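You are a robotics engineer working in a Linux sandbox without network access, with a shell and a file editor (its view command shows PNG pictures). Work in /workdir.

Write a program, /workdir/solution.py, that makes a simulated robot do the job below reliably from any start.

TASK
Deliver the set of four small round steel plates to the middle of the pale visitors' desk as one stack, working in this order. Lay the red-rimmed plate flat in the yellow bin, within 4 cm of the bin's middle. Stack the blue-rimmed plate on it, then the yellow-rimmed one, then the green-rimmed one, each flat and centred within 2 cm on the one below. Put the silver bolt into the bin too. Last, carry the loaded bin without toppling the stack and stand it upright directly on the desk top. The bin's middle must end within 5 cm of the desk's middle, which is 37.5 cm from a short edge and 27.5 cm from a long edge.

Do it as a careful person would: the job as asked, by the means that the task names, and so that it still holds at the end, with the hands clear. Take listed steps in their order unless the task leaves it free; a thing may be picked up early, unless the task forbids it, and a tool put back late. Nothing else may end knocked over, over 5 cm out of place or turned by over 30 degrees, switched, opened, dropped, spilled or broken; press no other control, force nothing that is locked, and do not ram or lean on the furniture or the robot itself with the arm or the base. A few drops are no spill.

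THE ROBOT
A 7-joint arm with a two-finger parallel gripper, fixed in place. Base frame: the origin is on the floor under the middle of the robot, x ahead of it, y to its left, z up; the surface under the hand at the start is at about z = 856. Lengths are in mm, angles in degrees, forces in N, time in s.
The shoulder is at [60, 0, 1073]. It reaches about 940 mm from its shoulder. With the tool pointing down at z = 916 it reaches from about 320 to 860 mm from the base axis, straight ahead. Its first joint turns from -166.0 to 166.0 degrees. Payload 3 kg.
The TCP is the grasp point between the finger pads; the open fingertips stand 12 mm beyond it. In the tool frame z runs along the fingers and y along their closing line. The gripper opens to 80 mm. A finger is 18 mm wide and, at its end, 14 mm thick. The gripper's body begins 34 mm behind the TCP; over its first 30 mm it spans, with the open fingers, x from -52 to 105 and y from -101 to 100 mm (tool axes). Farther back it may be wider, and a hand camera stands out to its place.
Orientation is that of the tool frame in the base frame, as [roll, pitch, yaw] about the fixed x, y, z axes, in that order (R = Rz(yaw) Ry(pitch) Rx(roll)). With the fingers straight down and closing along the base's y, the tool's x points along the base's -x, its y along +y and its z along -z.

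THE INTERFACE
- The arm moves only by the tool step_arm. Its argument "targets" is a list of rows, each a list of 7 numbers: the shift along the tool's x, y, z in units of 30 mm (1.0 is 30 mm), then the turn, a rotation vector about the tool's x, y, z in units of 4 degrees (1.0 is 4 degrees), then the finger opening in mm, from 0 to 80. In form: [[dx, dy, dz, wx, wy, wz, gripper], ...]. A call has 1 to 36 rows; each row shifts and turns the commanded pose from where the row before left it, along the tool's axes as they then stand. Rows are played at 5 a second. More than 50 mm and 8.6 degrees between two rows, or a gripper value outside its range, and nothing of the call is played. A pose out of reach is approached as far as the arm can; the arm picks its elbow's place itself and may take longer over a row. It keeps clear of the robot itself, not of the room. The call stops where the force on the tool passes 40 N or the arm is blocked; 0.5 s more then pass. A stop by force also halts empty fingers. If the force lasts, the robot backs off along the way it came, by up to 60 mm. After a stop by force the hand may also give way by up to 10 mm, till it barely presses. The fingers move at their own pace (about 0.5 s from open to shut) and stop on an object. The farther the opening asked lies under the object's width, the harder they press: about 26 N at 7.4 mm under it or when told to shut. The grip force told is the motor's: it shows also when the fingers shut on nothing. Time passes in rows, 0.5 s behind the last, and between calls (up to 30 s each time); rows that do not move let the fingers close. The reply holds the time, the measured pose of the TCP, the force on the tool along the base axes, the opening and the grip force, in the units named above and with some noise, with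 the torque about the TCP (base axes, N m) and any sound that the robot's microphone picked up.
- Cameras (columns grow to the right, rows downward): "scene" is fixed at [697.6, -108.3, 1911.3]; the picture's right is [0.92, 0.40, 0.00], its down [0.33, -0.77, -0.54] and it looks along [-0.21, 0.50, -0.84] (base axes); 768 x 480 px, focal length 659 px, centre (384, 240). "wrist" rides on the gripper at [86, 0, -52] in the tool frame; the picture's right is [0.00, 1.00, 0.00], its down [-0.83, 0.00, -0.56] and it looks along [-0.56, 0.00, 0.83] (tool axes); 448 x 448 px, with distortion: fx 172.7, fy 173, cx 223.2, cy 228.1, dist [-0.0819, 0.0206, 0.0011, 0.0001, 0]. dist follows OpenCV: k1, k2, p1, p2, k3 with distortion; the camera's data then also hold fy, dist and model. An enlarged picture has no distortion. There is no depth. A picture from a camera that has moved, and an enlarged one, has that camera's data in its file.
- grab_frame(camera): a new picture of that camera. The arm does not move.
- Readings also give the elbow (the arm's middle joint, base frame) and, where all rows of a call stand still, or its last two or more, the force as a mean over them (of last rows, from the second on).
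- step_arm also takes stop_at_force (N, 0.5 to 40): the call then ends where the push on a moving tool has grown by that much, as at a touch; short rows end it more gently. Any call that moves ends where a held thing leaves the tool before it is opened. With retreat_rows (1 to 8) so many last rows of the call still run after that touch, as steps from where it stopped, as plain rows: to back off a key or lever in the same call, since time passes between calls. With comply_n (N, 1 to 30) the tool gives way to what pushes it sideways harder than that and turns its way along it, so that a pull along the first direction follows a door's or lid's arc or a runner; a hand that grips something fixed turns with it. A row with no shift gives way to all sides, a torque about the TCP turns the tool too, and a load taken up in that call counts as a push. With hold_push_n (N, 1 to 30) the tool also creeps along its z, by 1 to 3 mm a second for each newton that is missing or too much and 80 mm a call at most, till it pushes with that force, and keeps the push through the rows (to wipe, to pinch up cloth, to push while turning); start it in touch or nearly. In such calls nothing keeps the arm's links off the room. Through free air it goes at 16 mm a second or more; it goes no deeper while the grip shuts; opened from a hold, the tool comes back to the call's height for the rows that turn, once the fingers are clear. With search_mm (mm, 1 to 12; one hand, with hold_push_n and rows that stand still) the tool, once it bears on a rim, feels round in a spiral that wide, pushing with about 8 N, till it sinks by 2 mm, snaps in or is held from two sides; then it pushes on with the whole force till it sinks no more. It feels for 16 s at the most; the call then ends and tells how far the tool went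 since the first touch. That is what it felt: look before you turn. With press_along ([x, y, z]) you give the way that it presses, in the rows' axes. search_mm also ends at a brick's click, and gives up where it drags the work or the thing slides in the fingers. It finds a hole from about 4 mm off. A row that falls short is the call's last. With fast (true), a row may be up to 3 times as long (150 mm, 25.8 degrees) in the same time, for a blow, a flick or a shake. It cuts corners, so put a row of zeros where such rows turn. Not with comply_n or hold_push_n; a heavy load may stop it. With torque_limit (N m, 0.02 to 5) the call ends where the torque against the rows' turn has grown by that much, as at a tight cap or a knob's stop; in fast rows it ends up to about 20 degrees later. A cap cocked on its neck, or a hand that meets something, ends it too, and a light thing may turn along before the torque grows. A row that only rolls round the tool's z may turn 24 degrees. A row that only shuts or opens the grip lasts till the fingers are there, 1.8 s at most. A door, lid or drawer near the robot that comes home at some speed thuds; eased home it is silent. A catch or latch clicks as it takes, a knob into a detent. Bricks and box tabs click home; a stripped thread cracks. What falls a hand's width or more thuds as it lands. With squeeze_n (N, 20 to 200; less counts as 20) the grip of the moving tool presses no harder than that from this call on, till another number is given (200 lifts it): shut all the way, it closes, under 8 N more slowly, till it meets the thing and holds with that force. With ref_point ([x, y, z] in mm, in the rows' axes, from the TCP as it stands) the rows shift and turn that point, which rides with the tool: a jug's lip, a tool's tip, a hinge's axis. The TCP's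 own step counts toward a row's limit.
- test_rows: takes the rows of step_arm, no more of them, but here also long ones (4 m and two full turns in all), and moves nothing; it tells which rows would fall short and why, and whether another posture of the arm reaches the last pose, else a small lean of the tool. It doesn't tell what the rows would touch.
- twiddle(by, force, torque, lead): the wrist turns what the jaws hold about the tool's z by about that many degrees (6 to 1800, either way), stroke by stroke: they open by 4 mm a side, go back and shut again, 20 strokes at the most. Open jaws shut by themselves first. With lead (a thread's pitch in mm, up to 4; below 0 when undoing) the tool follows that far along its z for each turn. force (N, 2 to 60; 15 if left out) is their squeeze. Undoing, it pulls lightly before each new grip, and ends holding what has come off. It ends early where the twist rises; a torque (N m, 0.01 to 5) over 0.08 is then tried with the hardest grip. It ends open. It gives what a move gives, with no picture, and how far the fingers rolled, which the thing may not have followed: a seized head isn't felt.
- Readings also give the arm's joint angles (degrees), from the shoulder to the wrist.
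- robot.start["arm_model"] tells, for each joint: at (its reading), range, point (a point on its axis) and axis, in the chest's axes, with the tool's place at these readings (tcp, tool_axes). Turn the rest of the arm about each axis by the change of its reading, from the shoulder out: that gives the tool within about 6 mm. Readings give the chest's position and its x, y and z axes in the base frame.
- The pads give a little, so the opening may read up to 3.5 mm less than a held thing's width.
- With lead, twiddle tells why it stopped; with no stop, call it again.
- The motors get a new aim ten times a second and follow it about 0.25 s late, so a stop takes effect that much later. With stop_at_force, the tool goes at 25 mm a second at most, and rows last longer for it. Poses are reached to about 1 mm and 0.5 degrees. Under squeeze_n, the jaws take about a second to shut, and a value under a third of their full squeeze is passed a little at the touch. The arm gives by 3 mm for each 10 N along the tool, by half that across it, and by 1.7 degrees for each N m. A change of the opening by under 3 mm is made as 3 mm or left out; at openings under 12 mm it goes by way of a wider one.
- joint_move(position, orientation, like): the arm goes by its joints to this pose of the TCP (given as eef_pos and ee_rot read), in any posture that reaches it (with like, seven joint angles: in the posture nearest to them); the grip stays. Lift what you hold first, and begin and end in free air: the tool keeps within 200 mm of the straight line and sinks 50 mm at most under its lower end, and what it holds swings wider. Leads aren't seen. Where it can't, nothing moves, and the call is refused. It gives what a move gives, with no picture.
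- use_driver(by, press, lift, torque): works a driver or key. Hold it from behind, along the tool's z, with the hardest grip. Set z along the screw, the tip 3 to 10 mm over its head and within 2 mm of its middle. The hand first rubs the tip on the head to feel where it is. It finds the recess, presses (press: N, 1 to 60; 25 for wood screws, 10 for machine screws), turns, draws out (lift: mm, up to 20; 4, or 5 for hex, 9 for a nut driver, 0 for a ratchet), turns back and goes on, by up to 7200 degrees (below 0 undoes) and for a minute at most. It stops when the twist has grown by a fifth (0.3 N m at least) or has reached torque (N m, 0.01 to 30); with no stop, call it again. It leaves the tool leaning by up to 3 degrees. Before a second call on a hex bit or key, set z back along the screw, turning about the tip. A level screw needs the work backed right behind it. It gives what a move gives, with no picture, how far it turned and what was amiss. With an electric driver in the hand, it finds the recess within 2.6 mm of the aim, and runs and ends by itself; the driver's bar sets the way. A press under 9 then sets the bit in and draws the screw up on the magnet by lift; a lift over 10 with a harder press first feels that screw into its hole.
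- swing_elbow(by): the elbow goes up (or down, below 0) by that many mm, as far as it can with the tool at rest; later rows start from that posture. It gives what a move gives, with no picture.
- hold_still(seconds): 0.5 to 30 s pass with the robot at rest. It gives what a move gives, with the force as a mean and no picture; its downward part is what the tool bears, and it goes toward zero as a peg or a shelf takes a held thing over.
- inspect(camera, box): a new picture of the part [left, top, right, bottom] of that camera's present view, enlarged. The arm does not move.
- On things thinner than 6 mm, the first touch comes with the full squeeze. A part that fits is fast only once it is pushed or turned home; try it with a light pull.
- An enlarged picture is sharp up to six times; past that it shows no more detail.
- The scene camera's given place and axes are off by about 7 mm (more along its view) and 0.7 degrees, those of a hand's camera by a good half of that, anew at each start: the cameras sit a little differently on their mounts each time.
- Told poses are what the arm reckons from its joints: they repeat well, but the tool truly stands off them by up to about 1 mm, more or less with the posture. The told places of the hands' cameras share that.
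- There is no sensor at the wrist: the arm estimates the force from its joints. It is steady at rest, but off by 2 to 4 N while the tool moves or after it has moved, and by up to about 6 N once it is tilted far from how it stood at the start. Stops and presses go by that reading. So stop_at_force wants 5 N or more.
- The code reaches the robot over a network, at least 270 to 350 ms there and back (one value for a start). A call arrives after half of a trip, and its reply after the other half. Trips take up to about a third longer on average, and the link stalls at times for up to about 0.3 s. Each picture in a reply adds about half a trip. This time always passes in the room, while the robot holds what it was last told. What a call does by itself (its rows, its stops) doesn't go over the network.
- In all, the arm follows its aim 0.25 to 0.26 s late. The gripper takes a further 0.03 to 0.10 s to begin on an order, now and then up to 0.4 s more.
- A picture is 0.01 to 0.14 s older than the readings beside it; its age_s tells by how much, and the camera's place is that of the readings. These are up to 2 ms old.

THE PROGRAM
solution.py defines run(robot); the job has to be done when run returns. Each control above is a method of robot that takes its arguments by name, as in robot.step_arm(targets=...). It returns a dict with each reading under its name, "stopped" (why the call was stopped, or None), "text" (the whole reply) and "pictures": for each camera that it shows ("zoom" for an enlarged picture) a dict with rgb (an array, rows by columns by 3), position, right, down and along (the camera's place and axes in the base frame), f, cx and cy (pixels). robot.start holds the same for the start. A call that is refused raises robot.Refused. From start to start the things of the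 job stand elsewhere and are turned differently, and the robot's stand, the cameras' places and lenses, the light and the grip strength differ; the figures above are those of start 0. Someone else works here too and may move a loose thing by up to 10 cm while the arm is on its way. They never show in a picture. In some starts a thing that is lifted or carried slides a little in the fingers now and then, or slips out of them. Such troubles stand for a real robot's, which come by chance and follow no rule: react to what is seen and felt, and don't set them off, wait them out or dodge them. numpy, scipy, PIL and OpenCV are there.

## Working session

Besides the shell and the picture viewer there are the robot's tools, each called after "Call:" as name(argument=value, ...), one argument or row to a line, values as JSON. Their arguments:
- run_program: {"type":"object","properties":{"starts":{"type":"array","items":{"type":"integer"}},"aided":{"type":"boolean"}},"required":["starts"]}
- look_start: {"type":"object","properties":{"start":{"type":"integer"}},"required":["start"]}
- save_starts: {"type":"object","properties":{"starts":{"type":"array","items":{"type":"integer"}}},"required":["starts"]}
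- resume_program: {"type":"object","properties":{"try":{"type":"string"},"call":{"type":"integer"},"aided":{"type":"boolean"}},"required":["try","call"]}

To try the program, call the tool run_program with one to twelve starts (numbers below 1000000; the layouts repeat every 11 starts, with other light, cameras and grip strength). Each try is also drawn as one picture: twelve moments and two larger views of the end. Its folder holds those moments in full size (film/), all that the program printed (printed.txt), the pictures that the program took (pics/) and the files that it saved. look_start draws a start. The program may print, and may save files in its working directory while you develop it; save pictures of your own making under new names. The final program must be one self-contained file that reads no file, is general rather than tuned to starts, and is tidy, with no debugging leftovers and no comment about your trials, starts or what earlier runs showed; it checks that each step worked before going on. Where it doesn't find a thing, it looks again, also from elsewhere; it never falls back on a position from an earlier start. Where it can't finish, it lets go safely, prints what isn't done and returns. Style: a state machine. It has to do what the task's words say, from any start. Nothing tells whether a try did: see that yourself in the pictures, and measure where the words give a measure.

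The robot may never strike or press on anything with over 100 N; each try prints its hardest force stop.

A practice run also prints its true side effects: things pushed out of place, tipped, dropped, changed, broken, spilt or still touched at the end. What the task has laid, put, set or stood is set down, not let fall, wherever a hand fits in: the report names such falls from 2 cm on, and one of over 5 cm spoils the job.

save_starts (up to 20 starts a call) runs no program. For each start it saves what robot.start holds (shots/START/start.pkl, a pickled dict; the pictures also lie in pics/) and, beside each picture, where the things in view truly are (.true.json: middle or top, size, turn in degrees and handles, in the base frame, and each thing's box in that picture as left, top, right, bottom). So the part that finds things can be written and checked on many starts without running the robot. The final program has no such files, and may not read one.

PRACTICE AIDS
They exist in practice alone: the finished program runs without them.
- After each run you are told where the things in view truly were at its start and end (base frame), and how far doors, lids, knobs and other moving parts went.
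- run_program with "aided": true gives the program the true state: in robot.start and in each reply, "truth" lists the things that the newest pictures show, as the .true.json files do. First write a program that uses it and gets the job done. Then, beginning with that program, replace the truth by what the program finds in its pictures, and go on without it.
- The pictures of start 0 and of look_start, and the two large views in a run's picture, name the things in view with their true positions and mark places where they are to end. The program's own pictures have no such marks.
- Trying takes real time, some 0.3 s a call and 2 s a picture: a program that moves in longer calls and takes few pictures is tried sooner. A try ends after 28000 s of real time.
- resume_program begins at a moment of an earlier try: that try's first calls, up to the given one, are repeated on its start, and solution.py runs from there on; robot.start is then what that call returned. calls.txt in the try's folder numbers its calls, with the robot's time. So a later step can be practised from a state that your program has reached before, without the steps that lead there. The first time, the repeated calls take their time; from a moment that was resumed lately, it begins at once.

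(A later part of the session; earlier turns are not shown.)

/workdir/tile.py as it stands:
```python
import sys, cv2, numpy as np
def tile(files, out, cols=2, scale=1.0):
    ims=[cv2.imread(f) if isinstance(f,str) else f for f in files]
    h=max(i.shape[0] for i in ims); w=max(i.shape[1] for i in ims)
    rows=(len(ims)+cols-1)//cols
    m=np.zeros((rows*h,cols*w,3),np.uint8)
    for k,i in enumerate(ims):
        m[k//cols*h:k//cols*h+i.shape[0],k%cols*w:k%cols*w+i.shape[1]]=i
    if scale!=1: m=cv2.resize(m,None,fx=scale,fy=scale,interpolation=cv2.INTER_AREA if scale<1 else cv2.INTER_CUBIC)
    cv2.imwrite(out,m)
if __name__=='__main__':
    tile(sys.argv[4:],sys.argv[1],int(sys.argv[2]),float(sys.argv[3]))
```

View /tmp/a.png

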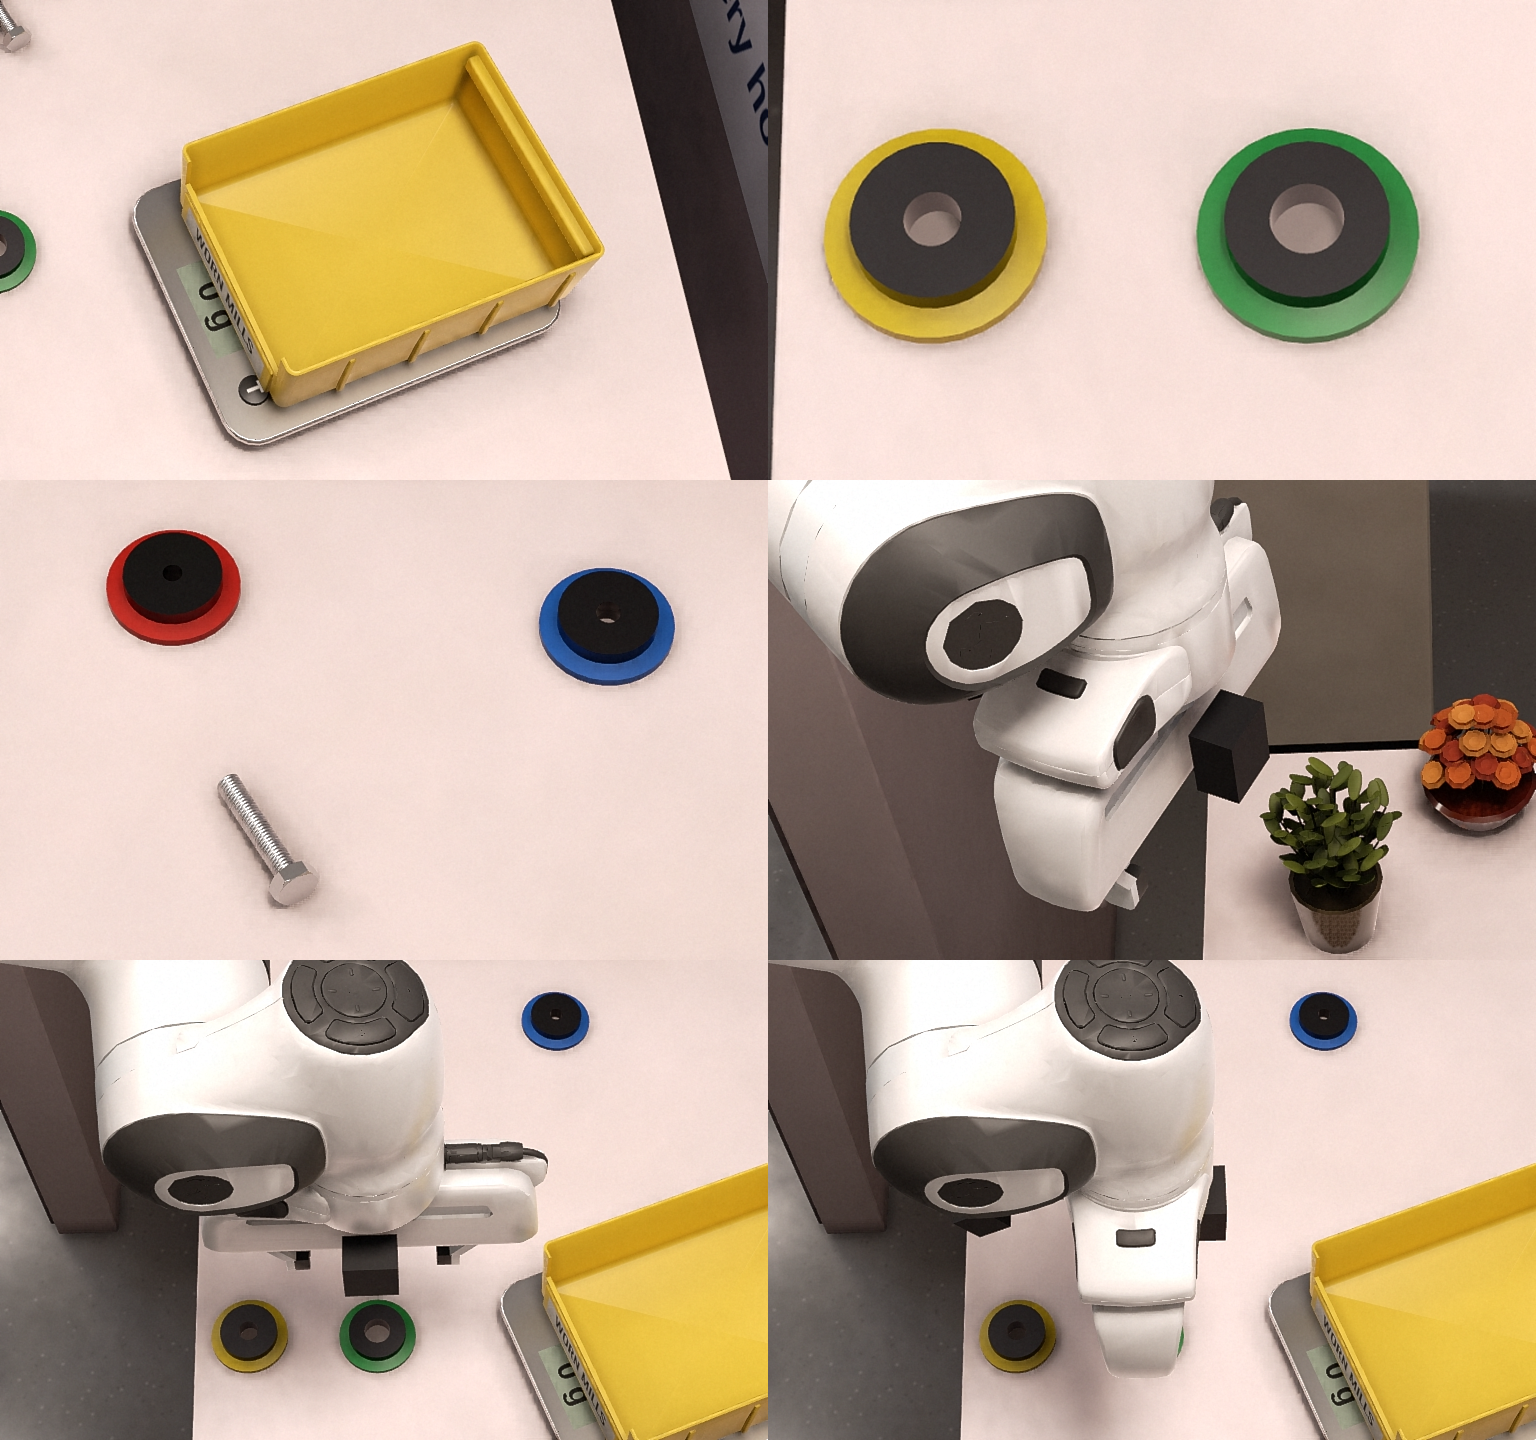

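View /tmp/b.png

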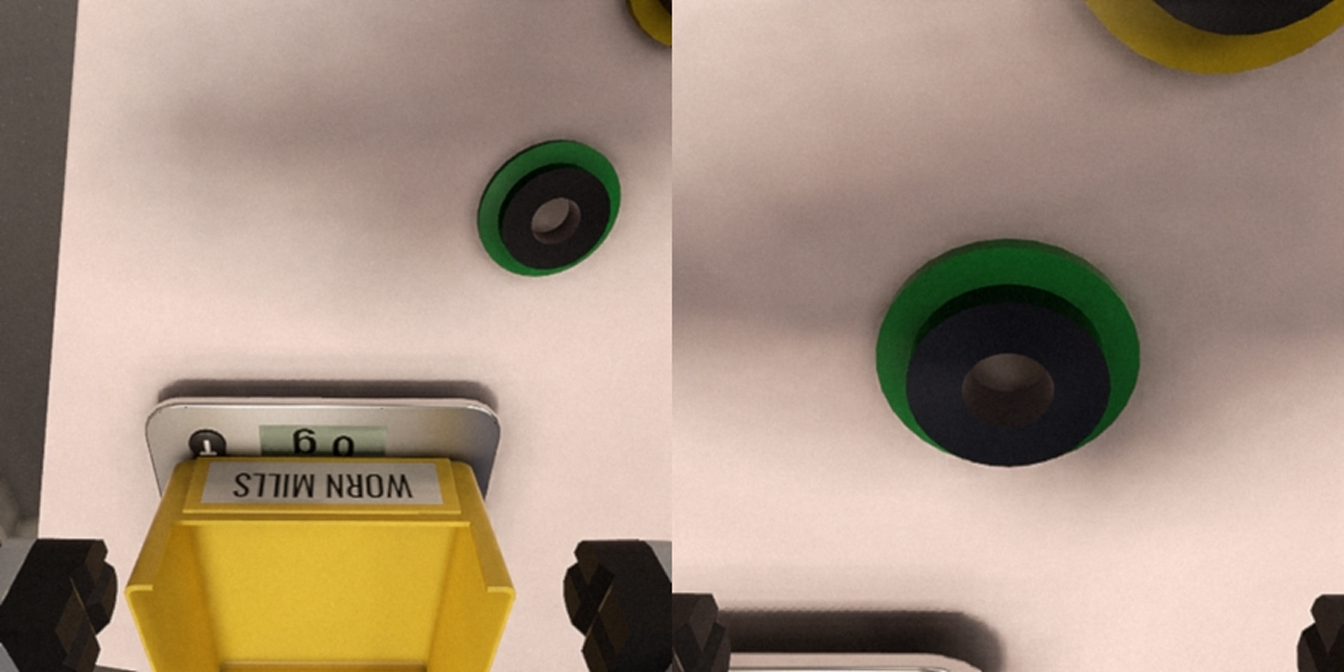

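```bash
cd /workdir && cat > geo.py <<'EOF'
import numpy as np, cv2, pickle, json
from scipy.spatial.transform import Rotation as Ro
def proj(c,P):
    P=np.atleast_2d(P)-np.array(c['position'])
    z=P@np.array(c['along']); x=P@np.array(c['right'])/z; y=P@np.array(c['down'])/z
    if 'dist' in c:
        k1,k2,p1,p2,k3=c['dist']; r2=x*x+y*y; g=1+k1*r2+k2*r2*r2+k3*r2**3
        x,y=x*g+2*p1*x*y+p2*(r2+2*x*x), y*g+p1*(r2+2*y*y)+2*p2*x*y
    return np.c_[c['cx']+c['f']*x, c['cy']+c.get('fy',c['f'])*y]
def ray(c,uv):
    uv=np.atleast_2d(uv).astype(float)
    if 'dist' in c:
        K=np.array([[c['f'],0,c['cx']],[0,c['fy'],c['cy']],[0,0,1]])
        n=cv2.undistortPointsIter(uv[:,None],K,np.array(c['dist'],float),None,None,(3,50,1e-8))[:,0]
    else: n=(uv-[c['cx'],c['cy']])/c['f']
    return n[:,:1]*np.array(c['right'])+n[:,1:]*np.array(c['down'])+np.array(c['along'])
def onz(c,uv,z):
    d=ray(c,uv); p=np.array(c['position']); return p+d*((z-p[2])/d[:,2:])
EOF
cat > solution.py <<'EOF'
import numpy as np, pickle
from scipy.spatial.transform import Rotation as Ro

def rot(r): return Ro.from_euler('xyz', r['ee_rot'], degrees=True).as_matrix()
def down(yaw, pitch=0): return Ro.from_euler('xyz', [180,0,yaw], degrees=True).as_matrix() @ Ro.from_euler('y', pitch, degrees=True).as_matrix()

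def run(robot):
    st = {'r': robot.start, 'p': np.array(robot.start['eef_pos']), 'R': rot(robot.start)}
    log = []
    def keep(name, r):
        log.append((name, r)); return r
    def move(p, R, g=80, step=40, still=0, **kw):
        p = np.array(p, float); p0 = st['p']; R0 = st['R']
        rv = Ro.from_matrix(R0.T @ R).as_rotvec(degrees=True)
        n = int(max(1, np.ceil(np.linalg.norm(p - p0) / step), np.ceil(np.linalg.norm(rv) / 8)))
        rows = []
        for i in range(n):
            Ri = R0 @ Ro.from_rotvec(rv * i / n, degrees=True).as_matrix()
            rows.append([*(Ri.T @ (p - p0) / n / 30), *(rv / n / 4), g])
        rows += [[0]*6+[g]]*still
        r = robot.step_arm(targets=[[float(v) for v in x] for x in rows], **kw)
        st['r'] = r; st['p'] = p; st['R'] = R
        e = Ro.from_matrix(rot(r) @ R.T).as_rotvec(degrees=True)
        print(r['time'], 'to', p.round(1), 'err', (np.array(r['eef_pos']) - p).round(1), e.round(2), 'F', r['force'], r['torque'], 'gap', r['finger_gap'], r['grasp_force'], r['stopped'], r['joint angles'])
        if r['stopped']:
            print(r['text']); st['p'] = np.array(r['eef_pos']); st['R'] = rot(r)
        return r
    B = np.array([709., 371]); u = np.array([.7071, -.7071]); v = np.array([.7071, .7071])
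    # close looks at the bin
    move([*(B - 150*v), 1050], down(225))
    keep('w', robot.grab_frame(camera='wrist')); keep('z', robot.inspect(camera='wrist', box=[124, 124, 324, 324]))
    move([*(B - 60*u), 1030], down(135))
    keep('w', robot.grab_frame(camera='wrist')); keep('z', robot.inspect(camera='wrist', box=[84, 64, 364, 344]))
    move([*(B - 60*u), 1100], down(135, -34))
    keep('w', robot.grab_frame(camera='wrist')); keep('z', robot.inspect(camera='wrist', box=[104, 104, 344, 344]))
    P = np.array([349., 530])
    move([*P, 1050], down(225))
    move([*P, 885], down(225), 70)
    move([*P, 885], down(225), 70)
    move([*P, 885], down(225), 70, still=3)
    move([*P, 862], down(225), 70, step=1, stop_at_force=6)
    move(st['p'], st['R'], 70, still=3)
    move([*P, 873], down(225), 70)
    move([*P, 873], down(225), 0)
    keep('w', robot.grab_frame(camera='wrist'))
    move([*P, 900], down(225), 0, still=3)
    keep('w', robot.grab_frame(camera='wrist'))
    move([*P, 990], down(225), 0)
    T = B - 28*v
    move([*T, 990], down(135), 0)
    keep('w', robot.grab_frame(camera='wrist'))
    move([*T, 925], down(135), 0, step=10)
    move([*T, 890], down(135), 0, step=1, stop_at_force=6)
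    keep('w', robot.grab_frame(camera='wrist'))
    keep('z', robot.inspect(camera='scene', box=[400, 265, 620, 440]))
    move(st['p'], st['R'], 60)
    r = move([*T, 1000], down(135), 60, step=20)
    keep('w', robot.grab_frame(camera='wrist'))
    move([*(B - 150*v), 1050], down(225))
    r = keep('z', robot.inspect(camera='wrist', box=[124, 124, 324, 324]))
    print(r['truth'])
    pickle.dump(log, open('log.pkl', 'wb'))
EOF
```

```text
(no output)
```

Call:
run_program(
  starts=[0],
  aided=true,
)

```text
start 0: the program ran to its end; ended at 56 s after 32 calls; force stops 0; side effects: potted plant broken; stop disc was dropped, not set down; picture: runs/003_start0/film.png
truly, at the start (base frame, mm): stop disc middle [349.0, 530.0, 862.0], turned -151.0 degrees; mill bin top [709.0, 371.0, 879.0], turned -45.0 degrees; stop disc middle [515.0, 582.0, 862.0], turned -4.0 degrees; stop disc middle [413.0, 246.0, 862.0], turned -5.0 degrees; stop disc middle [496.0, 282.0, 862.0], turned 147.0 degrees; bolt middle [431.0, 438.0, 865.0], turned 142.0 degrees; worn end mill bin middle [709.0, 371.0, 910.0], turned -45.0 degrees; visitor counter top [537.0, 519.0, 856.0], turned -64.0 degrees; potted plant middle [282.0, 633.0, 933.0], turned -45.0 degrees; bowl of dried flowers middle [325.0, 771.0, 911.0], turned -45.0 degrees
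truly, at the end (base frame, mm): stop disc middle [614.0, 425.0, 872.0], turned -108.0 degrees; mill bin top [692.0, 354.0, 879.0], turned -45.0 degrees; stop disc middle [515.0, 582.0, 862.0], turned -4.0 degrees; stop disc middle [413.0, 246.0, 862.0], turned -5.0 degrees; stop disc middle [496.0, 282.0, 862.0], turned 147.0 degrees; bolt middle [431.0, 438.0, 865.0], turned 142.0 degrees; worn end mill bin middle [692.0, 354.0, 910.0], turned -45.0 degrees; visitor counter top [537.0, 519.0, 856.0], turned -64.0 degrees; bench scale middle [696.0, 358.0, 865.0], turned -45.0 degrees
truly, parts that move: bench scale tare button slides from 0 (shut) to 2 (open) mm: 0.2 at the start, 0.2 to 2 on the way, 0.3 at the end
a turn about the tool's z of: [70.0, -280.0]
chest position: [-0.1, 0.0, 1073.1]
chest axes: [[1.0, -0.0001, 0.0], [0.0001, 1.0, 0.0], [0.0, 0.0, 1.0]]
stopped in row 10: the held thing left the tool; the commanded pose is now the measured one
39.3 to [689.2 351.2 925. ] err [-0.3  0.2  0. ] [-0.   -0.14  0.  ] F [-0.7, 1.3, 1.3] [-0.07, -0.01, -0.05] gap 0.0 19.2 None [51.1, 42.9, -29.1, 82.5, 22.3, 60.2, 62.5]
47.1 to [689.2 351.2 890. ] err [-0.2 -0.   0.6] [-0.07 -0.07  0.1 ] F [-0.1, -0.3, 3.0] [0.02, 0.12, -0.04] gap 0.0 19.2 None [50.3, 45.6, -27.7, 83.1, 23.2, 57.1, 61.9]
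49.6 to [689.2 351.2 890. ] err [-0.1  0.2  0.4] [-0.07 -0.07  0.1 ] F [0.0, -0.7, 3.4] [0.0, 0.21, -0.08] gap 60.2 0.0 None [50.3, 45.6, -27.7, 82.9, 23.2, 57.2, 61.9]
51.7 to [ 689.2  351.2 1000. ] err [-0.7  0.4 -1.2] [-0.07 -0.07  0.1 ] F [-0.3, -0.2, -0.2] [0.06, 0.05, -0.24] gap 60.2 0.1 None [50.8, 38.1, -29.5, 78.8, 19.0, 68.0, 64.3]
55.5 to [ 602.9  264.9 1050. ] err [-0.4 -0.   0.6] [-0.07 -0.21 -0.  ] F [0.9, 1.2, -0.3] [-0.16, 0.08, -0.17] gap 80.0 0.0 None [46.1, 11.2, -21.3, 108.1, 4.4, 61.3, -22.0]
[{'name': 'stop disc', 'centre': [614.0, 425.0, 872.0], 'size': [54.0, 54.0, 12.0], 'yaw': -108.0, 'tilt': 23, 'foot_top_z': [852.0, 892.0]}, {'name': 'mill bin', 'top': [692.0, 354.0, 879.0], 'size': [136.0, 186.0], 'yaw': -45.0}, {'name': 'stop disc', 'centre': [515.0, 582.0, 862.0], 'size': [54.0, 54.0, 12.0], 'yaw': -4.0, 'tilt': 0, 'foot_top_z': [856.0, 868.0]}, {'name': 'stop disc', 'centre': [413.0, 246.0, 862.0], 'size': [54.0, 54.0, 12.0], 'yaw': -5.0, 'tilt': 0, 'foot_top_z': [856.0, 868.0]}, {'name': 'stop disc', 'centre': [496.0, 282.0, 862.0], 'size': [54.0, 54.0, 12.0], 'yaw': 147.0, 'tilt': 0, 'foot_top_z': [856.0, 868.0]}, {'name': 'bolt', 'centre': [431.0, 438.0, 865.0], 'size': [58.0, 20.0, 17.0], 'yaw': 142.0, 'tilt': 0, 'foot_top_z': [856.0, 873.0]}, {'name': 'worn end mill bin', 'centre': [692.0, 354.0, 910.0], 'size': [150.0, 200.0, 70.0], 'yaw': -45.0, 'tilt': 1, 'foot_top_z': [874.0, 946.0], 'handles': [[624.0, 286.0, 911.0]]}, {'name': 'visitor counter', 'top': [537.0, 519.0, 856.0], 'size': [700.0, 500.0], 'yaw': -64.0}, {'name': 'bench scale tare button', 'centre': [674.0, 258.0, 875.0], 'handles': [[674.0, 258.0, 876.0]], 'moves': 'slides', 'axis': [0.0, 0.0, -1.0], 'now': 0.3, 'shut_open': [0.0, 2.0]}, {'name': 'bench scale', 'centre':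 [696.0, 358.0, 865.0], 'size': [170.0, 220.0, 18.0], 'yaw': -45.0, 'tilt': 0, 'foot_top_z': [856.0, 874.0]}]
```

```bash
cd /workdir && cut -c1-260 runs/003_start0/printed.txt | head -50; ls runs/003_start0/pics
```

```text
2.9 to [ 602.9  264.9 1050. ] err [-0.  -0.2 -0.3] [-0.14 -0.14  0.  ] F [0.4, -0.3, 0.6] [-0.06, 0.1, -0.11] gap 80.0 0.1 None [41.2, 11.0, -16.2, 108.1, 3.2, 61.3, -21.2]
7.2 to [ 666.6  413.4 1030. ] err [-0.2  0.6 -0.1] [-0.28  0.   -0.4 ] F [-0.3, -0.6, 1.0] [-0.04, 0.09, -0.13] gap 80.0 0.1 None [50.6, 39.2, -24.1, 70.6, 15.4, 73.5, 72.4]
10.3 to [ 666.6  413.4 1100. ] err [0.5 0.5 0.1] [-0.12  0.12  0.09] F [0.7, -0.9, -1.1] [-0.03, 0.07, -0.25] gap 80.0 0.1 None [68.5, 38.6, -39.0, 72.2, -11.1, 71.3, 85.1]
14.7 to [ 349.  530. 1050.] err [0.1 0.3 0.4] [-0.   -0.14 -0.2 ] F [0.1, -0.4, 0.9] [0.1, 0.07, -0.12] gap 80.0 0.1 None [74.0, 10.9, -13.3, 108.0, 2.7, 61.4, 14.8]
16.5 to [349. 530. 885.] err [ 0.3  0.8 -0.4] [ 0.07 -0.07  0.2 ] F [-0.2, 0.0, 1.9] [0.04, 0.08, -0.13] gap 70.1 0.1 None [74.3, 24.5, -13.3, 115.3, 8.2, 41.0, 10.7]
17.6 to [349. 530. 885.] err [ 0.3  0.5 -0.3] [ 0.   -0.14  0.2 ] F [-0.4, 0.1, 1.6] [0.04, 0.07, -0.15] gap 70.1 0.1 None [74.3, 24.4, -13.3, 115.4, 8.2, 41.0, 10.8]
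19.2 to [349. 530. 885.] err [ 0.3  0.5 -0.3] [ 0.   -0.14  0.2 ] F [-0.4, 0.1, 1.6] [0.03, 0.05, -0.13] gap 70.1 0.1 None [74.3, 24.4, -13.3, 115.4, 8.2, 41.0, 10.8]
24.3 to [349. 530. 862.] err [0.2 0.7 6. ] [-0.  -0.   0.2] F [-0.6, -0.3, 2.6] [0.0, 0.07, -0.26] gap 70.1 0.1 stopped in row 21: the force on the tool changed by as much as was asked; the commanded pose now lies on the row's line, as far along as the tool go
time: 24.3
eef_pos: [349.2, 530.7, 868.0]
ee_rot: [180.0, 0.0, -134.8]
force: [-0.6, -0.3, 2.6]
torque: [0.0, 0.07, -0.26]
finger_gap: 70.1
grasp_force: 0.1
joint angles: [73.8, 26.3, -12.6, 115.3, 8.7, 39.2, 10.4]
elbow: [137.0, 199.0, 1321.0]
joints allow a turn about the tool's z of: [140.0, -260.0]
chest position: [-0.1, 0.0, 1073.1]
chest axes: [[1.0, 0.0, 0.0], [0.0, 1.0, 0.0], [0.0, 0.0, 1.0]]
stopped in row 21: the force on the tool changed by as much as was asked; the commanded pose now lies on the row's line, as far along as the tool got
25.9 to [349.2 530.7 868. ] err [-0.1  0.1  0.1] [ 0.   -0.14 -0.  ] F [-0.7, 0.0, 2.0] [-0.03, 0.02, -0.24] gap 70.1 0.0 None [73.8, 26.3, -12.7, 115.4, 8.7, 39.2, 10.5]
27.0 to [349. 530. 873.] err [-0.5 -0.9 -0.5] [-0.   -0.14 -0.3 ] F [0.7, 0.8, -0.4] [-0.12, 0.14, -0.21] gap 70.1 0.1 None [73.9, 25.5, -12.8, 115.8, 8.5, 39.5, 11.0]
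28.8 to [349. 530. 873.] err [-0.5 -0.8 -0.5] [-0.   -0.14 -0.3 ] F [0.5, 1.6, 0.9] [-0.11, 0.08, -0.18] gap 49.0 26.6 None [73.9, 25.5, -12.8, 115.8, 8.5, 39.5, 11.1]
31.1 to [349. 530. 900.] err [ 0.1 -0.7  0.3] [-0.   -0.14 -0.3 ] F [-0.4, -0.3, -1.8] [-0.01, 0.21, -0.16] gap 49.0 25.8 None [74.1, 22.6, -13.2, 115.4, 7.3, 42.7, 11.8]
33.1 to [349. 530. 990.] err [ 0.  -0.3  0.1] [-0.07 -0.07 -0.3 ] F [0.5, 0.6, -1.3] [-0.01, 0.25, -0.09] gap 49.0 26.1 None [74.1, 14.6, -13.4, 112.2, 4.0, 53.6, 14.0]
35.9 to [689.2 351.2 990. ] err [-64.4  32.8   0. ] [-0.02  0.14 16.9 ] F [0.4, 0.4, 0.2] [0.0, 0.19, 0.06] gap 0.0 19.2 stopped in row 10: the held thing left the tool; the commanded pose is now the measured one [58.0, 30.9, -29.0, 91.3, 16.3, 62.2, 52.8]
time: 35.9
eef_pos: [624.8, 384.0, 990.0]
ee_rot: [-179.9, -0.1, 151.9]
force: [0.4, 0.4, 0.2]
torque: [0.0, 0.19, 0.06]
finger_gap: 0.0
grasp_force: 19.2
joint angles: [58.0, 30.9, -29.0, 91.3, 16.3, 62.2, 52.8]
elbow: [213.0, 169.0, 1306.9]
joints allow a turn about the tool's z of: [70.0, -280.0]
chest position: [-0.1, 0.0, 1073.1]
chest axes: [[1.0, -0.0001, 0.0], [0.0001, 1.0, 0.0], [0.0, 0.0, 1.0]]
stopped in row 10: the held thing left the tool; the commanded pose is now the measured one
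39.3 to [689.2 351.2 925. ] err [-0.3  0.2  0. ] [-0.   -0.14  0.  ] F [-0.7, 1.3, 1.3] [-0.07, -0.01, -0.05] gap 0.0 19.2 None [51.1, 42.9, -29.1, 82.5, 22.3, 60.2, 62.5]
47.1 to [689.2 351.2 890. ] err [-0.2 -0.   0.6] [-0.07 -0.07  0.1 ] F [-0.1, -0.3, 3.0] [0.02, 0.12, -0.04] gap 0.0 19.2 None [50.3, 45.6, -27.7, 83.1, 23.2, 57.1, 61.9]
49.6 to [689.2 351.2 890. ] err [-0.1  0.2  0.4] [-0.07 -0.07  0.1 ] F [0.0, -0.7, 3.4] [0.0, 0.21, -0.08] gap 60.2 0.0 None [50.3, 45.6, -27.7, 82.9, 23.2, 57.2, 61.9]
51.7 to [ 689.2  351.2 1000. ] err [-0.7  0.4 -1.2] [-0.07 -0.07  0.1 ] F [-0.3, -0.2, -0.2] [0.06, 0.05, -0.24] gap 60.2 0.1 None [50.8, 38.1, -29.5, 78.8, 19.0, 68.0, 64.3]
55.5 to [ 602.9  264.9 1050. ] err [-0.4 -0.   0.6] [-0.07 -0.21 -0.  ] F [0.9, 1.2, -0.3] [-0.16, 0.08, -0.17] gap 80.0 0.0 None [46.1, 11.2, -21.3, 108.1, 4.4, 61.3, -22.0]
[{'name': 'stop disc', 'centre': [614.0, 425.0, 872.0], 'size': [54.0, 54.0, 12.0], 'yaw': -108.0, 'tilt': 23, 'foot_top_z': [852.0, 892.0]}, {'name': 'mill bin', 'top': [692.0, 354.0, 879.0], 'size': [136.0, 186.0], 'yaw': -45.0}, {'name': 'stop disc', 'centr
000_scene.json
000_scene.png
000_wrist.json
000_wrist.png
002_wrist.json
002_wrist.png
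003_zoom.json
003_zoom.png
006_wrist.json
006_wrist.png
007_zoom.json
007_zoom.png
009_wrist.json
009_wrist.png
010_zoom.json
010_zoom.png
021_wrist.json
021_wrist.png
024_wrist.json
024_wrist.png
027_wrist.json
027_wrist.png
032_wrist.json
032_wrist.png
033_zoom.json
033_zoom.png
036_wrist.json
036_wrist.png
039_zoom.json
039_zoom.png
```

View /workdir/runs/003_start0/film.png

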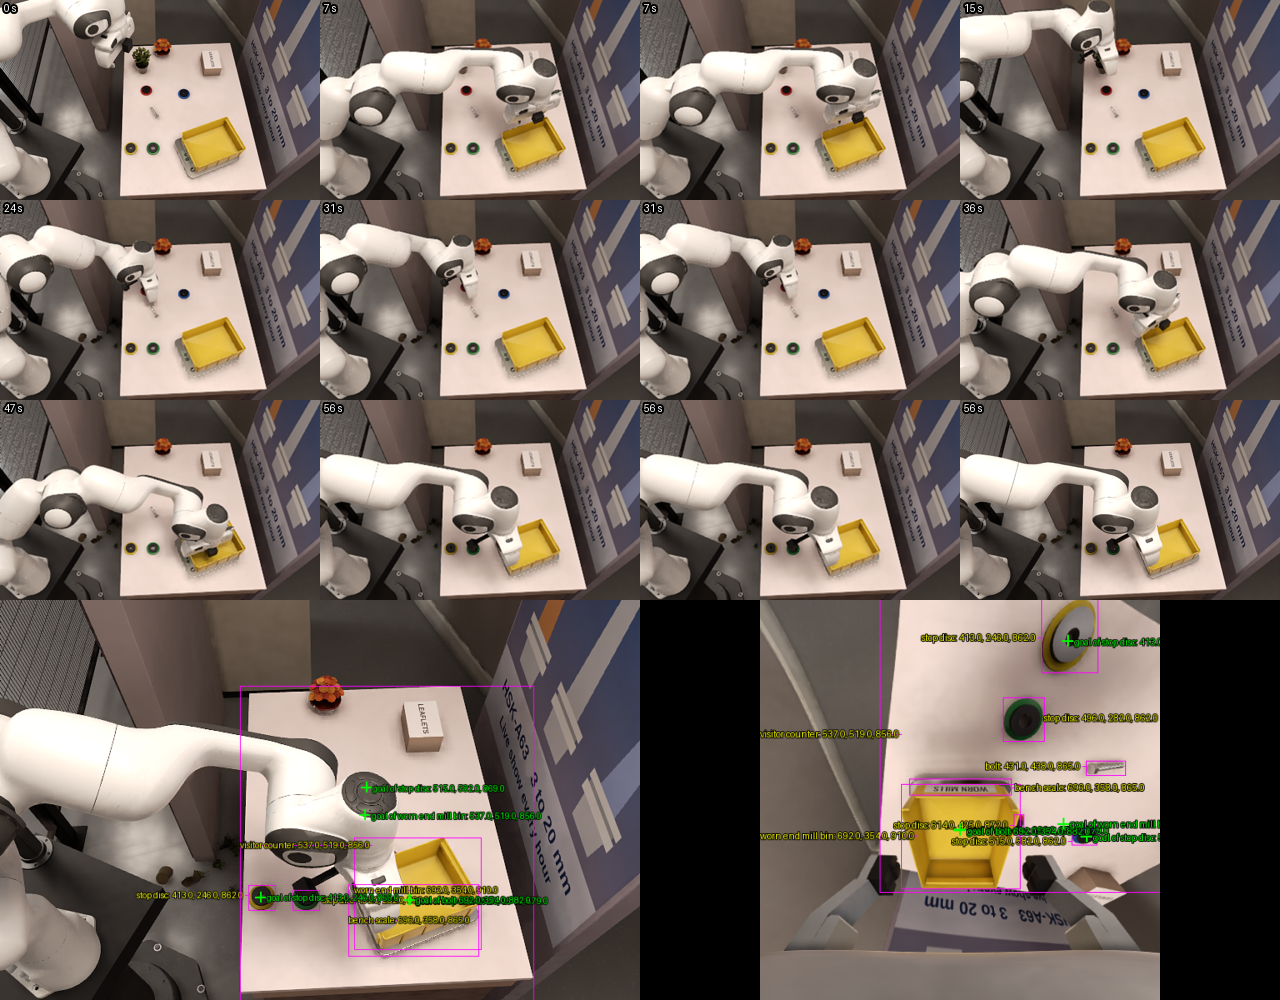

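```bash
cd /workdir && P=runs/003_start0/pics; python3 tile.py /tmp/a.png 4 1 $P/002_wrist.png $P/003_zoom.png $P/006_wrist.png $P/007_zoom.png $P/009_wrist.png $P/010_zoom.png $P/021_wrist.png $P/024_wrist.png $P/027_wrist.png $P/032_wrist.png $P/036_wrist.png $P/039_zoom.png; python3 -c "
import pickle
log=pickle.load(open('runs/003_start0/log.pkl','rb'))
for n,r in log:
    print(n,[(t['name'],t.get('centre'),t.get('tilt')) for t in r['truth'] if t['name'] in ('worn end mill bin',)],[(t['centre'],t['tilt']) for t in r['truth'] if t['name']=='stop disc'][:1])
"
```

```text
w [('worn end mill bin', [709.0, 371.0, 910.0], 1)] [([349.0, 530.0, 862.0], 0)]
z [('worn end mill bin', [709.0, 371.0, 910.0], 1)] [([349.0, 530.0, 862.0], 0)]
w [('worn end mill bin', [709.0, 371.0, 910.0], 1)] [([349.0, 530.0, 862.0], 0)]
z [('worn end mill bin', [709.0, 371.0, 910.0], 1)] [([349.0, 530.0, 862.0], 0)]
w [('worn end mill bin', [709.0, 371.0, 910.0], 1)] [([349.0, 530.0, 862.0], 0)]
z [('worn end mill bin', [709.0, 371.0, 910.0], 1)] [([349.0, 530.0, 862.0], 0)]
w [('worn end mill bin', [709.0, 371.0, 910.0], 1)] [([349.0, 530.0, 863.0], 1)]
w [('worn end mill bin', [709.0, 371.0, 910.0], 1)] [([350.0, 530.0, 891.0], 1)]
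w [('worn end mill bin', [709.0, 371.0, 910.0], 1)] [([614.0, 425.0, 872.0], 23)]
w [('worn end mill bin', [709.0, 371.0, 909.0], 0)] [([614.0, 425.0, 872.0], 23)]
z [('worn end mill bin', [709.0, 371.0, 909.0], 0)] [([614.0, 425.0, 872.0], 23)]
w [('worn end mill bin', [692.0, 354.0, 910.0], 1)] [([614.0, 425.0, 872.0], 23)]
z [('worn end mill bin', [692.0, 354.0, 910.0], 1)] [([614.0, 425.0, 872.0], 23)]
```

View /tmp/a.png

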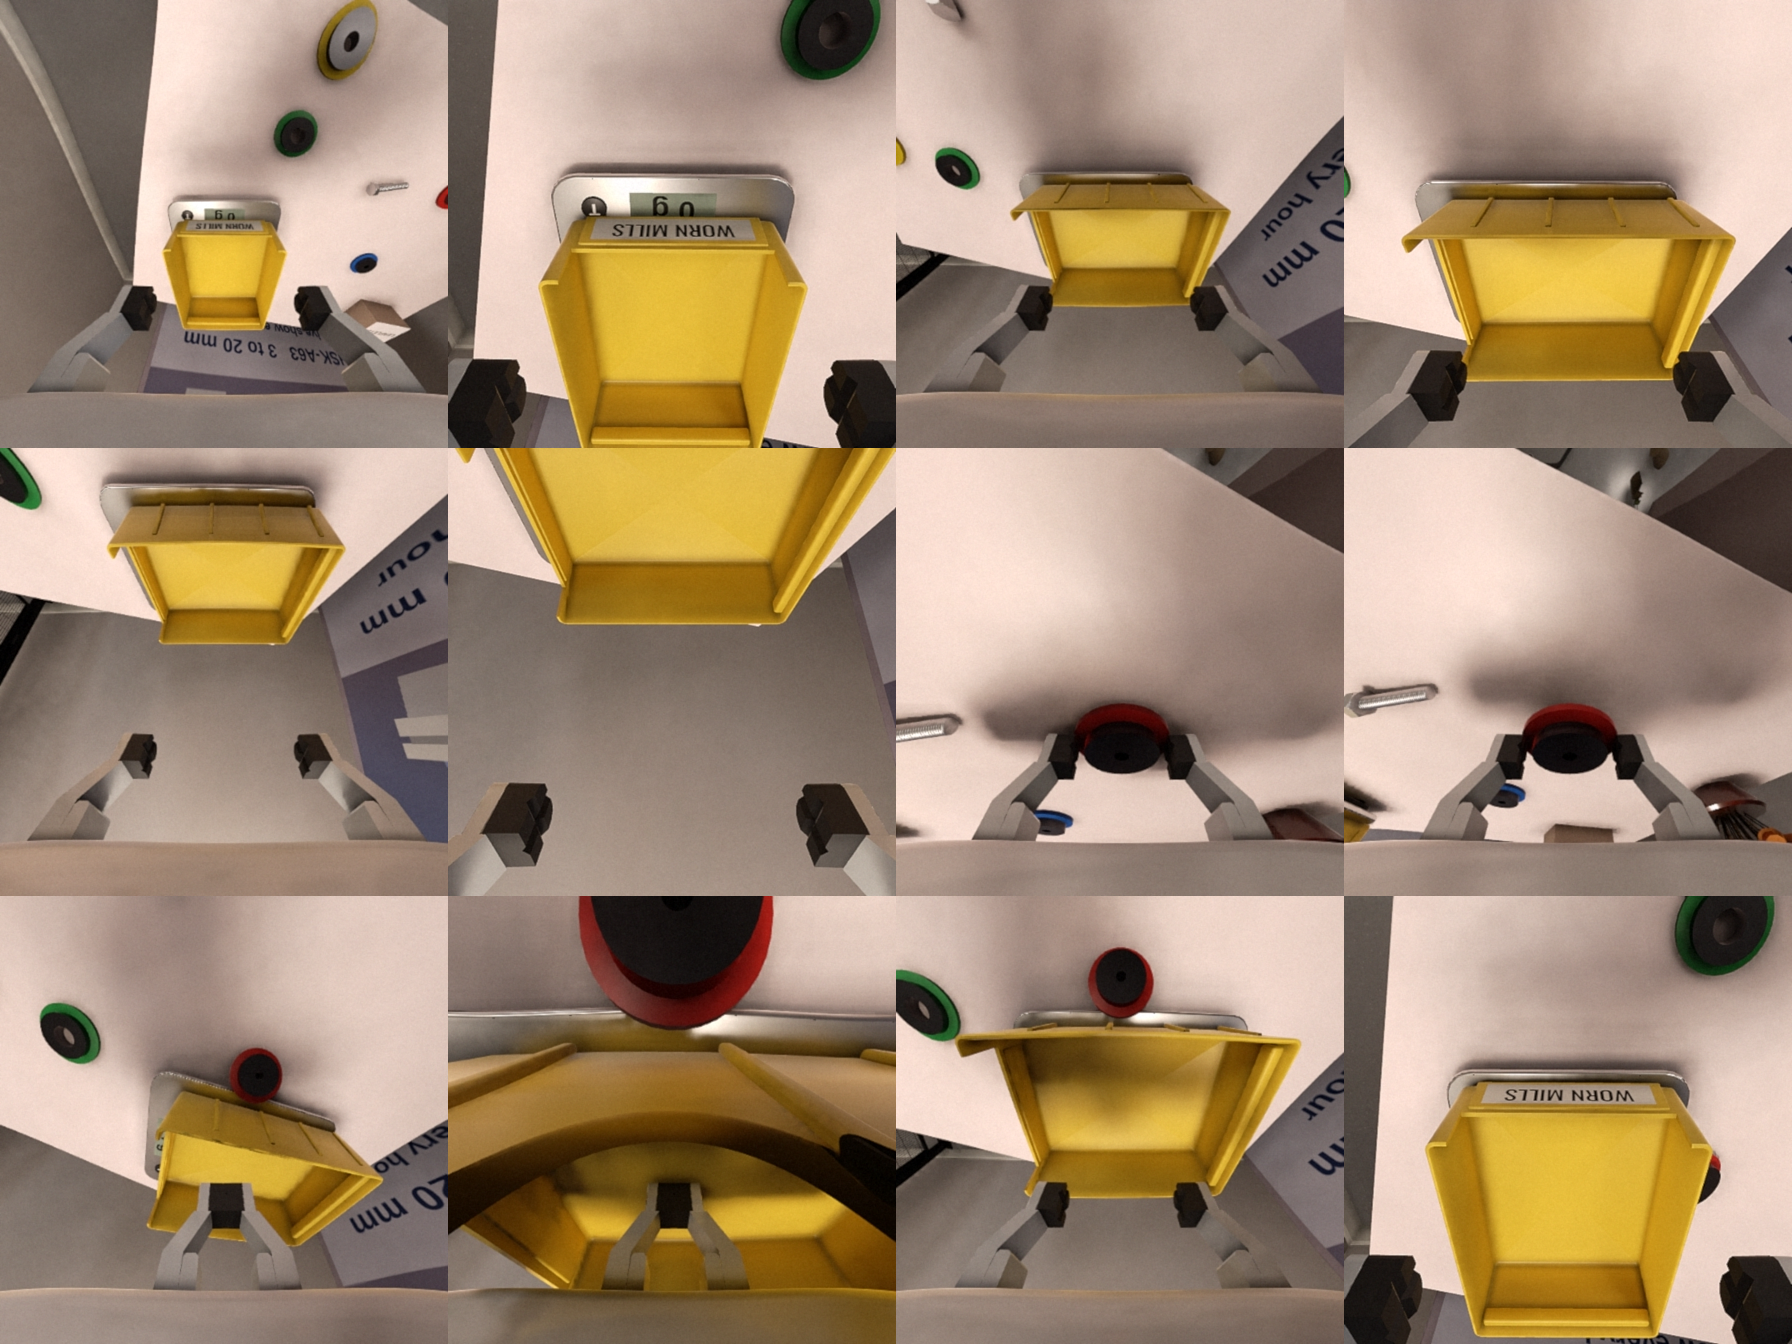

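```bash
cd /workdir && cat > exp_head.py <<'EOF'
import numpy as np, pickle
from scipy.spatial.transform import Rotation as Ro

def rot(r): return Ro.from_euler('xyz', r['ee_rot'], degrees=True).as_matrix()
def down(yaw, pitch=0): return Ro.from_euler('xyz', [180,0,yaw], degrees=True).as_matrix() @ Ro.from_euler('y', pitch, degrees=True).as_matrix()
u = np.array([.7071, -.7071]); v = np.array([.7071, .7071])

def run(robot):
    st = {'r': robot.start, 'p': np.array(robot.start['eef_pos']), 'R': rot(robot.start)}
    log = []
    def keep(name, r):
        log.append((name, r)); return r
    def near(r, name, p):
        c = [t for t in r['truth'] if t['name'] == name]
        if not c: return None
        t = min(c, key=lambda t: np.linalg.norm(np.array(t['centre'])[:len(p)] - p))
        return (t['centre'], t.get('tilt', t.get('now')), t.get('yaw'))
    def move(p, R, g=80, step=40, still=0, **kw):
        p = np.array(p, float); p0 = st['p']; R0 = st['R']
        rv = Ro.from_matrix(R0.T @ R).as_rotvec(degrees=True)
        n = int(max(1, np.ceil(np.linalg.norm(p - p0) / step), np.ceil(np.linalg.norm(rv) / kw.pop('turn', 8))))
        rows = []
        for i in range(n):
            Ri = R0 @ Ro.from_rotvec(rv * i / n, degrees=True).as_matrix()
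            rows.append([*(Ri.T @ (p - p0) / n / 30), *(rv / n / 4), g])
        rows += [[0]*6+[g]]*still
        for k in range(0, len(rows), 36):
            r = robot.step_arm(targets=[[float(v) for v in x] for x in rows[k:k+36]], **kw)
            if r['stopped']: break
        st['r'] = r; st['p'] = p; st['R'] = R
        e = Ro.from_matrix(rot(r) @ R.T).as_rotvec(degrees=True)
        print(r['time'], 'to', p.round(1), 'err', (np.array(r['eef_pos']) - p).round(1), e.round(1), 'F', r['force'], r['torque'], 'gap', r['finger_gap'], r['grasp_force'], (r['stopped'] or '')[:60], r.get('sound', ''))
        if 'truth' in r: print('      disc', near(r, 'stop disc', p), 'bin', near(r, 'worn end mill bin', p), 'tare', near(r, 'bench scale tare button', p))
        if r['stopped']:
            st['p'] = np.array(r['eef_pos']); st['R'] = rot(r)
        return r
    try:
        body(robot, st, keep, move)
    finally:
        pickle.dump(log, open('log.pkl', 'wb'))

EOF
cat exp_head.py - > solution.py <<'EOF'
def body(robot, st, keep, move):
    B = np.array([709., 371]); P = np.array([496., 282])
    move([*P, 1050], down(225))
    keep('w', robot.grab_frame(camera='wrist'))
    move([*P, 885], down(225), 70)
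    for z in (877, 875, 873, 871, 869):
        move([*P, z], down(225), 70)
        move([*P, z], down(225), 0)
        keep('z', robot.inspect(camera='wrist', box=[164, 240, 284, 360]))
        move([*P, z + 10], down(225), 0, step=5)
        move([*P, z], down(225), 0, step=5)
        move([*P, z], down(225), 70)
    move([*P, 1000], down(225), 70)
    T = B - 28*v
    move([*T, 1000], down(135), 0)
    keep('w', robot.grab_frame(camera='wrist'))
    for z in (930, 910, 900, 897, 894, 892):
        move([*T, z], down(135), 0, step=5, still=3)
    for g in (20, 30, 40, 50, 60):
        move([*T, 892], down(135), g, still=3)
    keep('z', robot.inspect(camera='scene', box=[400, 265, 620, 440]))
    for z in (900, 910, 920, 940, 1000):
        move([*T, z], down(135), 60, step=5, still=3)
EOF
```

```text
(no output)
```

Call:
run_program(
  starts=[0],
  aided=true,
)

```text
start 0: the program ran to its end; ended at 81 s after 53 calls; force stops 0; side effects: none; picture: runs/004_start0/film.png
truly, at the start (base frame, mm): stop disc middle [349.0, 530.0, 862.0], turned -151.0 degrees; mill bin top [709.0, 371.0, 879.0], turned -45.0 degrees; stop disc middle [515.0, 582.0, 862.0], turned -4.0 degrees; stop disc middle [413.0, 246.0, 862.0], turned -5.0 degrees; stop disc middle [496.0, 282.0, 862.0], turned 147.0 degrees; bolt middle [431.0, 438.0, 865.0], turned 142.0 degrees; worn end mill bin middle [709.0, 371.0, 910.0], turned -45.0 degrees; visitor counter top [537.0, 519.0, 856.0], turned -64.0 degrees; potted plant middle [282.0, 633.0, 933.0], turned -45.0 degrees; bowl of dried flowers middle [325.0, 771.0, 911.0], turned -45.0 degrees
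truly, at the end (base frame, mm): stop disc middle [349.0, 530.0, 862.0], turned -151.0 degrees; mill bin top [709.0, 371.0, 879.0], turned -45.0 degrees; stop disc middle [413.0, 246.0, 862.0], turned -5.0 degrees; stop disc middle [496.0, 282.0, 862.0], turned 149.0 degrees; bolt middle [431.0, 438.0, 865.0], turned 142.0 degrees; worn end mill bin middle [709.0, 371.0, 910.0], turned -45.0 degrees; bench scale middle [696.0, 358.0, 865.0], turned -45.0 degrees; bench scale tare button middle [674.0, 258.0, 875.0], slid to 0.2 (shut 0.0, open 2.0)
truly, parts that move: bench scale tare button slides from 0 (shut) to 2 (open) mm: 0.2 at the start, 0.2 to 0.2 on the way, 0.2 at the end
 371.0, 910.0], 1, -45.0) tare ([674.0, 258.0, 875.0], 0.2, None)
61.4 to [689.2 351.2 892. ] err [ 0.2  0.3 -0.1] [-0.1 -0.3  0.2] F [0.9, 0.8, 1.4] [-0.1, 0.17, -0.09] gap 19.8 0.1  
      disc ([496.0, 282.0, 862.0], 0, 149.0) bin ([709.0, 371.0, 910.0], 1, -45.0) tare ([674.0, 258.0, 875.0], 0.2, None)
63.1 to [689.2 351.2 892. ] err [ 0.2  0.3 -0.1] [-0.1 -0.3  0.2] F [0.9, 0.8, 1.4] [-0.08, 0.17, -0.09] gap 30.1 0.1  
      disc ([496.0, 282.0, 862.0], 0, 149.0) bin ([709.0, 371.0, 910.0], 1, -45.0) tare ([674.0, 258.0, 875.0], 0.2, None)
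65.0 to [689.2 351.2 892. ] err [ 0.2  0.3 -0.1] [-0.1 -0.3  0.2] F [1.0, 0.8, 1.4] [-0.1, 0.17, -0.11] gap 40.0 0.1  
      disc ([496.0, 282.0, 862.0], 0, 149.0) bin ([709.0, 371.0, 910.0], 1, -45.0) tare ([674.0, 258.0, 875.0], 0.2, None)
66.6 to [689.2 351.2 892. ] err [ 0.2  0.3 -0.1] [-0.1 -0.3  0.2] F [0.9, 0.8, 1.4] [-0.1, 0.17, -0.09] gap 49.9 0.0  
      disc ([496.0, 282.0, 862.0], 0, 149.0) bin ([709.0, 371.0, 910.0], 1, -45.0) tare ([674.0, 258.0, 875.0], 0.2, None)
68.5 to [689.2 351.2 892. ] err [ 0.2  0.3 -0.1] [-0.1 -0.3  0.2] F [1.0, 0.8, 1.5] [-0.13, 0.17, -0.1] gap 60.2 0.0  
      disc ([496.0, 282.0, 862.0], 0, 149.0) bin ([709.0, 371.0, 910.0], 1, -45.0) tare ([674.0, 258.0, 875.0], 0.2, None)
70.8 to [689.2 351.2 900. ] err [ 0.5 -0.  -0.3] [-0.1 -0.3  0.2] F [-0.5, -0.5, -0.9] [0.14, 0.0, -0.08] gap 60.2 0.0  
      disc ([496.0, 282.0, 862.0], 0, 149.0) bin ([709.0, 371.0, 910.0], 1, -45.0) tare ([674.0, 258.0, 875.0], 0.2, None)
72.7 to [689.2 351.2 910. ] err [ 0.3 -0.3 -0.2] [-0.1 -0.3  0.2] F [0.9, 0.4, -1.2] [-0.11, 0.1, -0.23] gap 60.2 0.0  
      disc ([496.0, 282.0, 862.0], 0, 149.0) bin ([709.0, 371.0, 910.0], 1, -45.0) tare ([674.0, 258.0, 875.0], 0.2, None)
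74.6 to [689.2 351.2 920. ] err [ 0.2 -0.2 -0.2] [-0.1 -0.3  0.2] F [-0.8, 1.2, -0.7] [-0.07, 0.07, -0.21] gap 60.2 0.0  
      disc ([496.0, 282.0, 862.0], 0, 149.0) bin ([709.0, 371.0, 910.0], 1, -45.0) tare ([674.0, 258.0, 875.0], 0.2, None)
76.9 to [689.2 351.2 940. ] err [-0.3 -0.4 -0.4] [-0.1 -0.3  0.2] F [-0.6, 0.4, -0.9] [0.07, 0.13, -0.2] gap 60.2 0.1  
      disc ([496.0, 282.0, 862.0], 0, 149.0) bin ([709.0, 371.0, 910.0], 1, -45.0) tare ([674.0, 258.0, 875.0], 0.2, None)
80.8 to [ 689.2  351.2 1000. ] err [-0.4  0.2 -0.2] [-0.1 -0.3  0.2] F [-0.6, -0.8, -0.9] [0.12, 0.08, -0.19] gap 60.2 0.1  
      disc ([496.0, 282.0, 862.0], 0, 149.0) bin ([709.0, 371.0, 910.0], 1, -45.0) tare ([674.0, 258.0, 875.0], 0.2, None)
```

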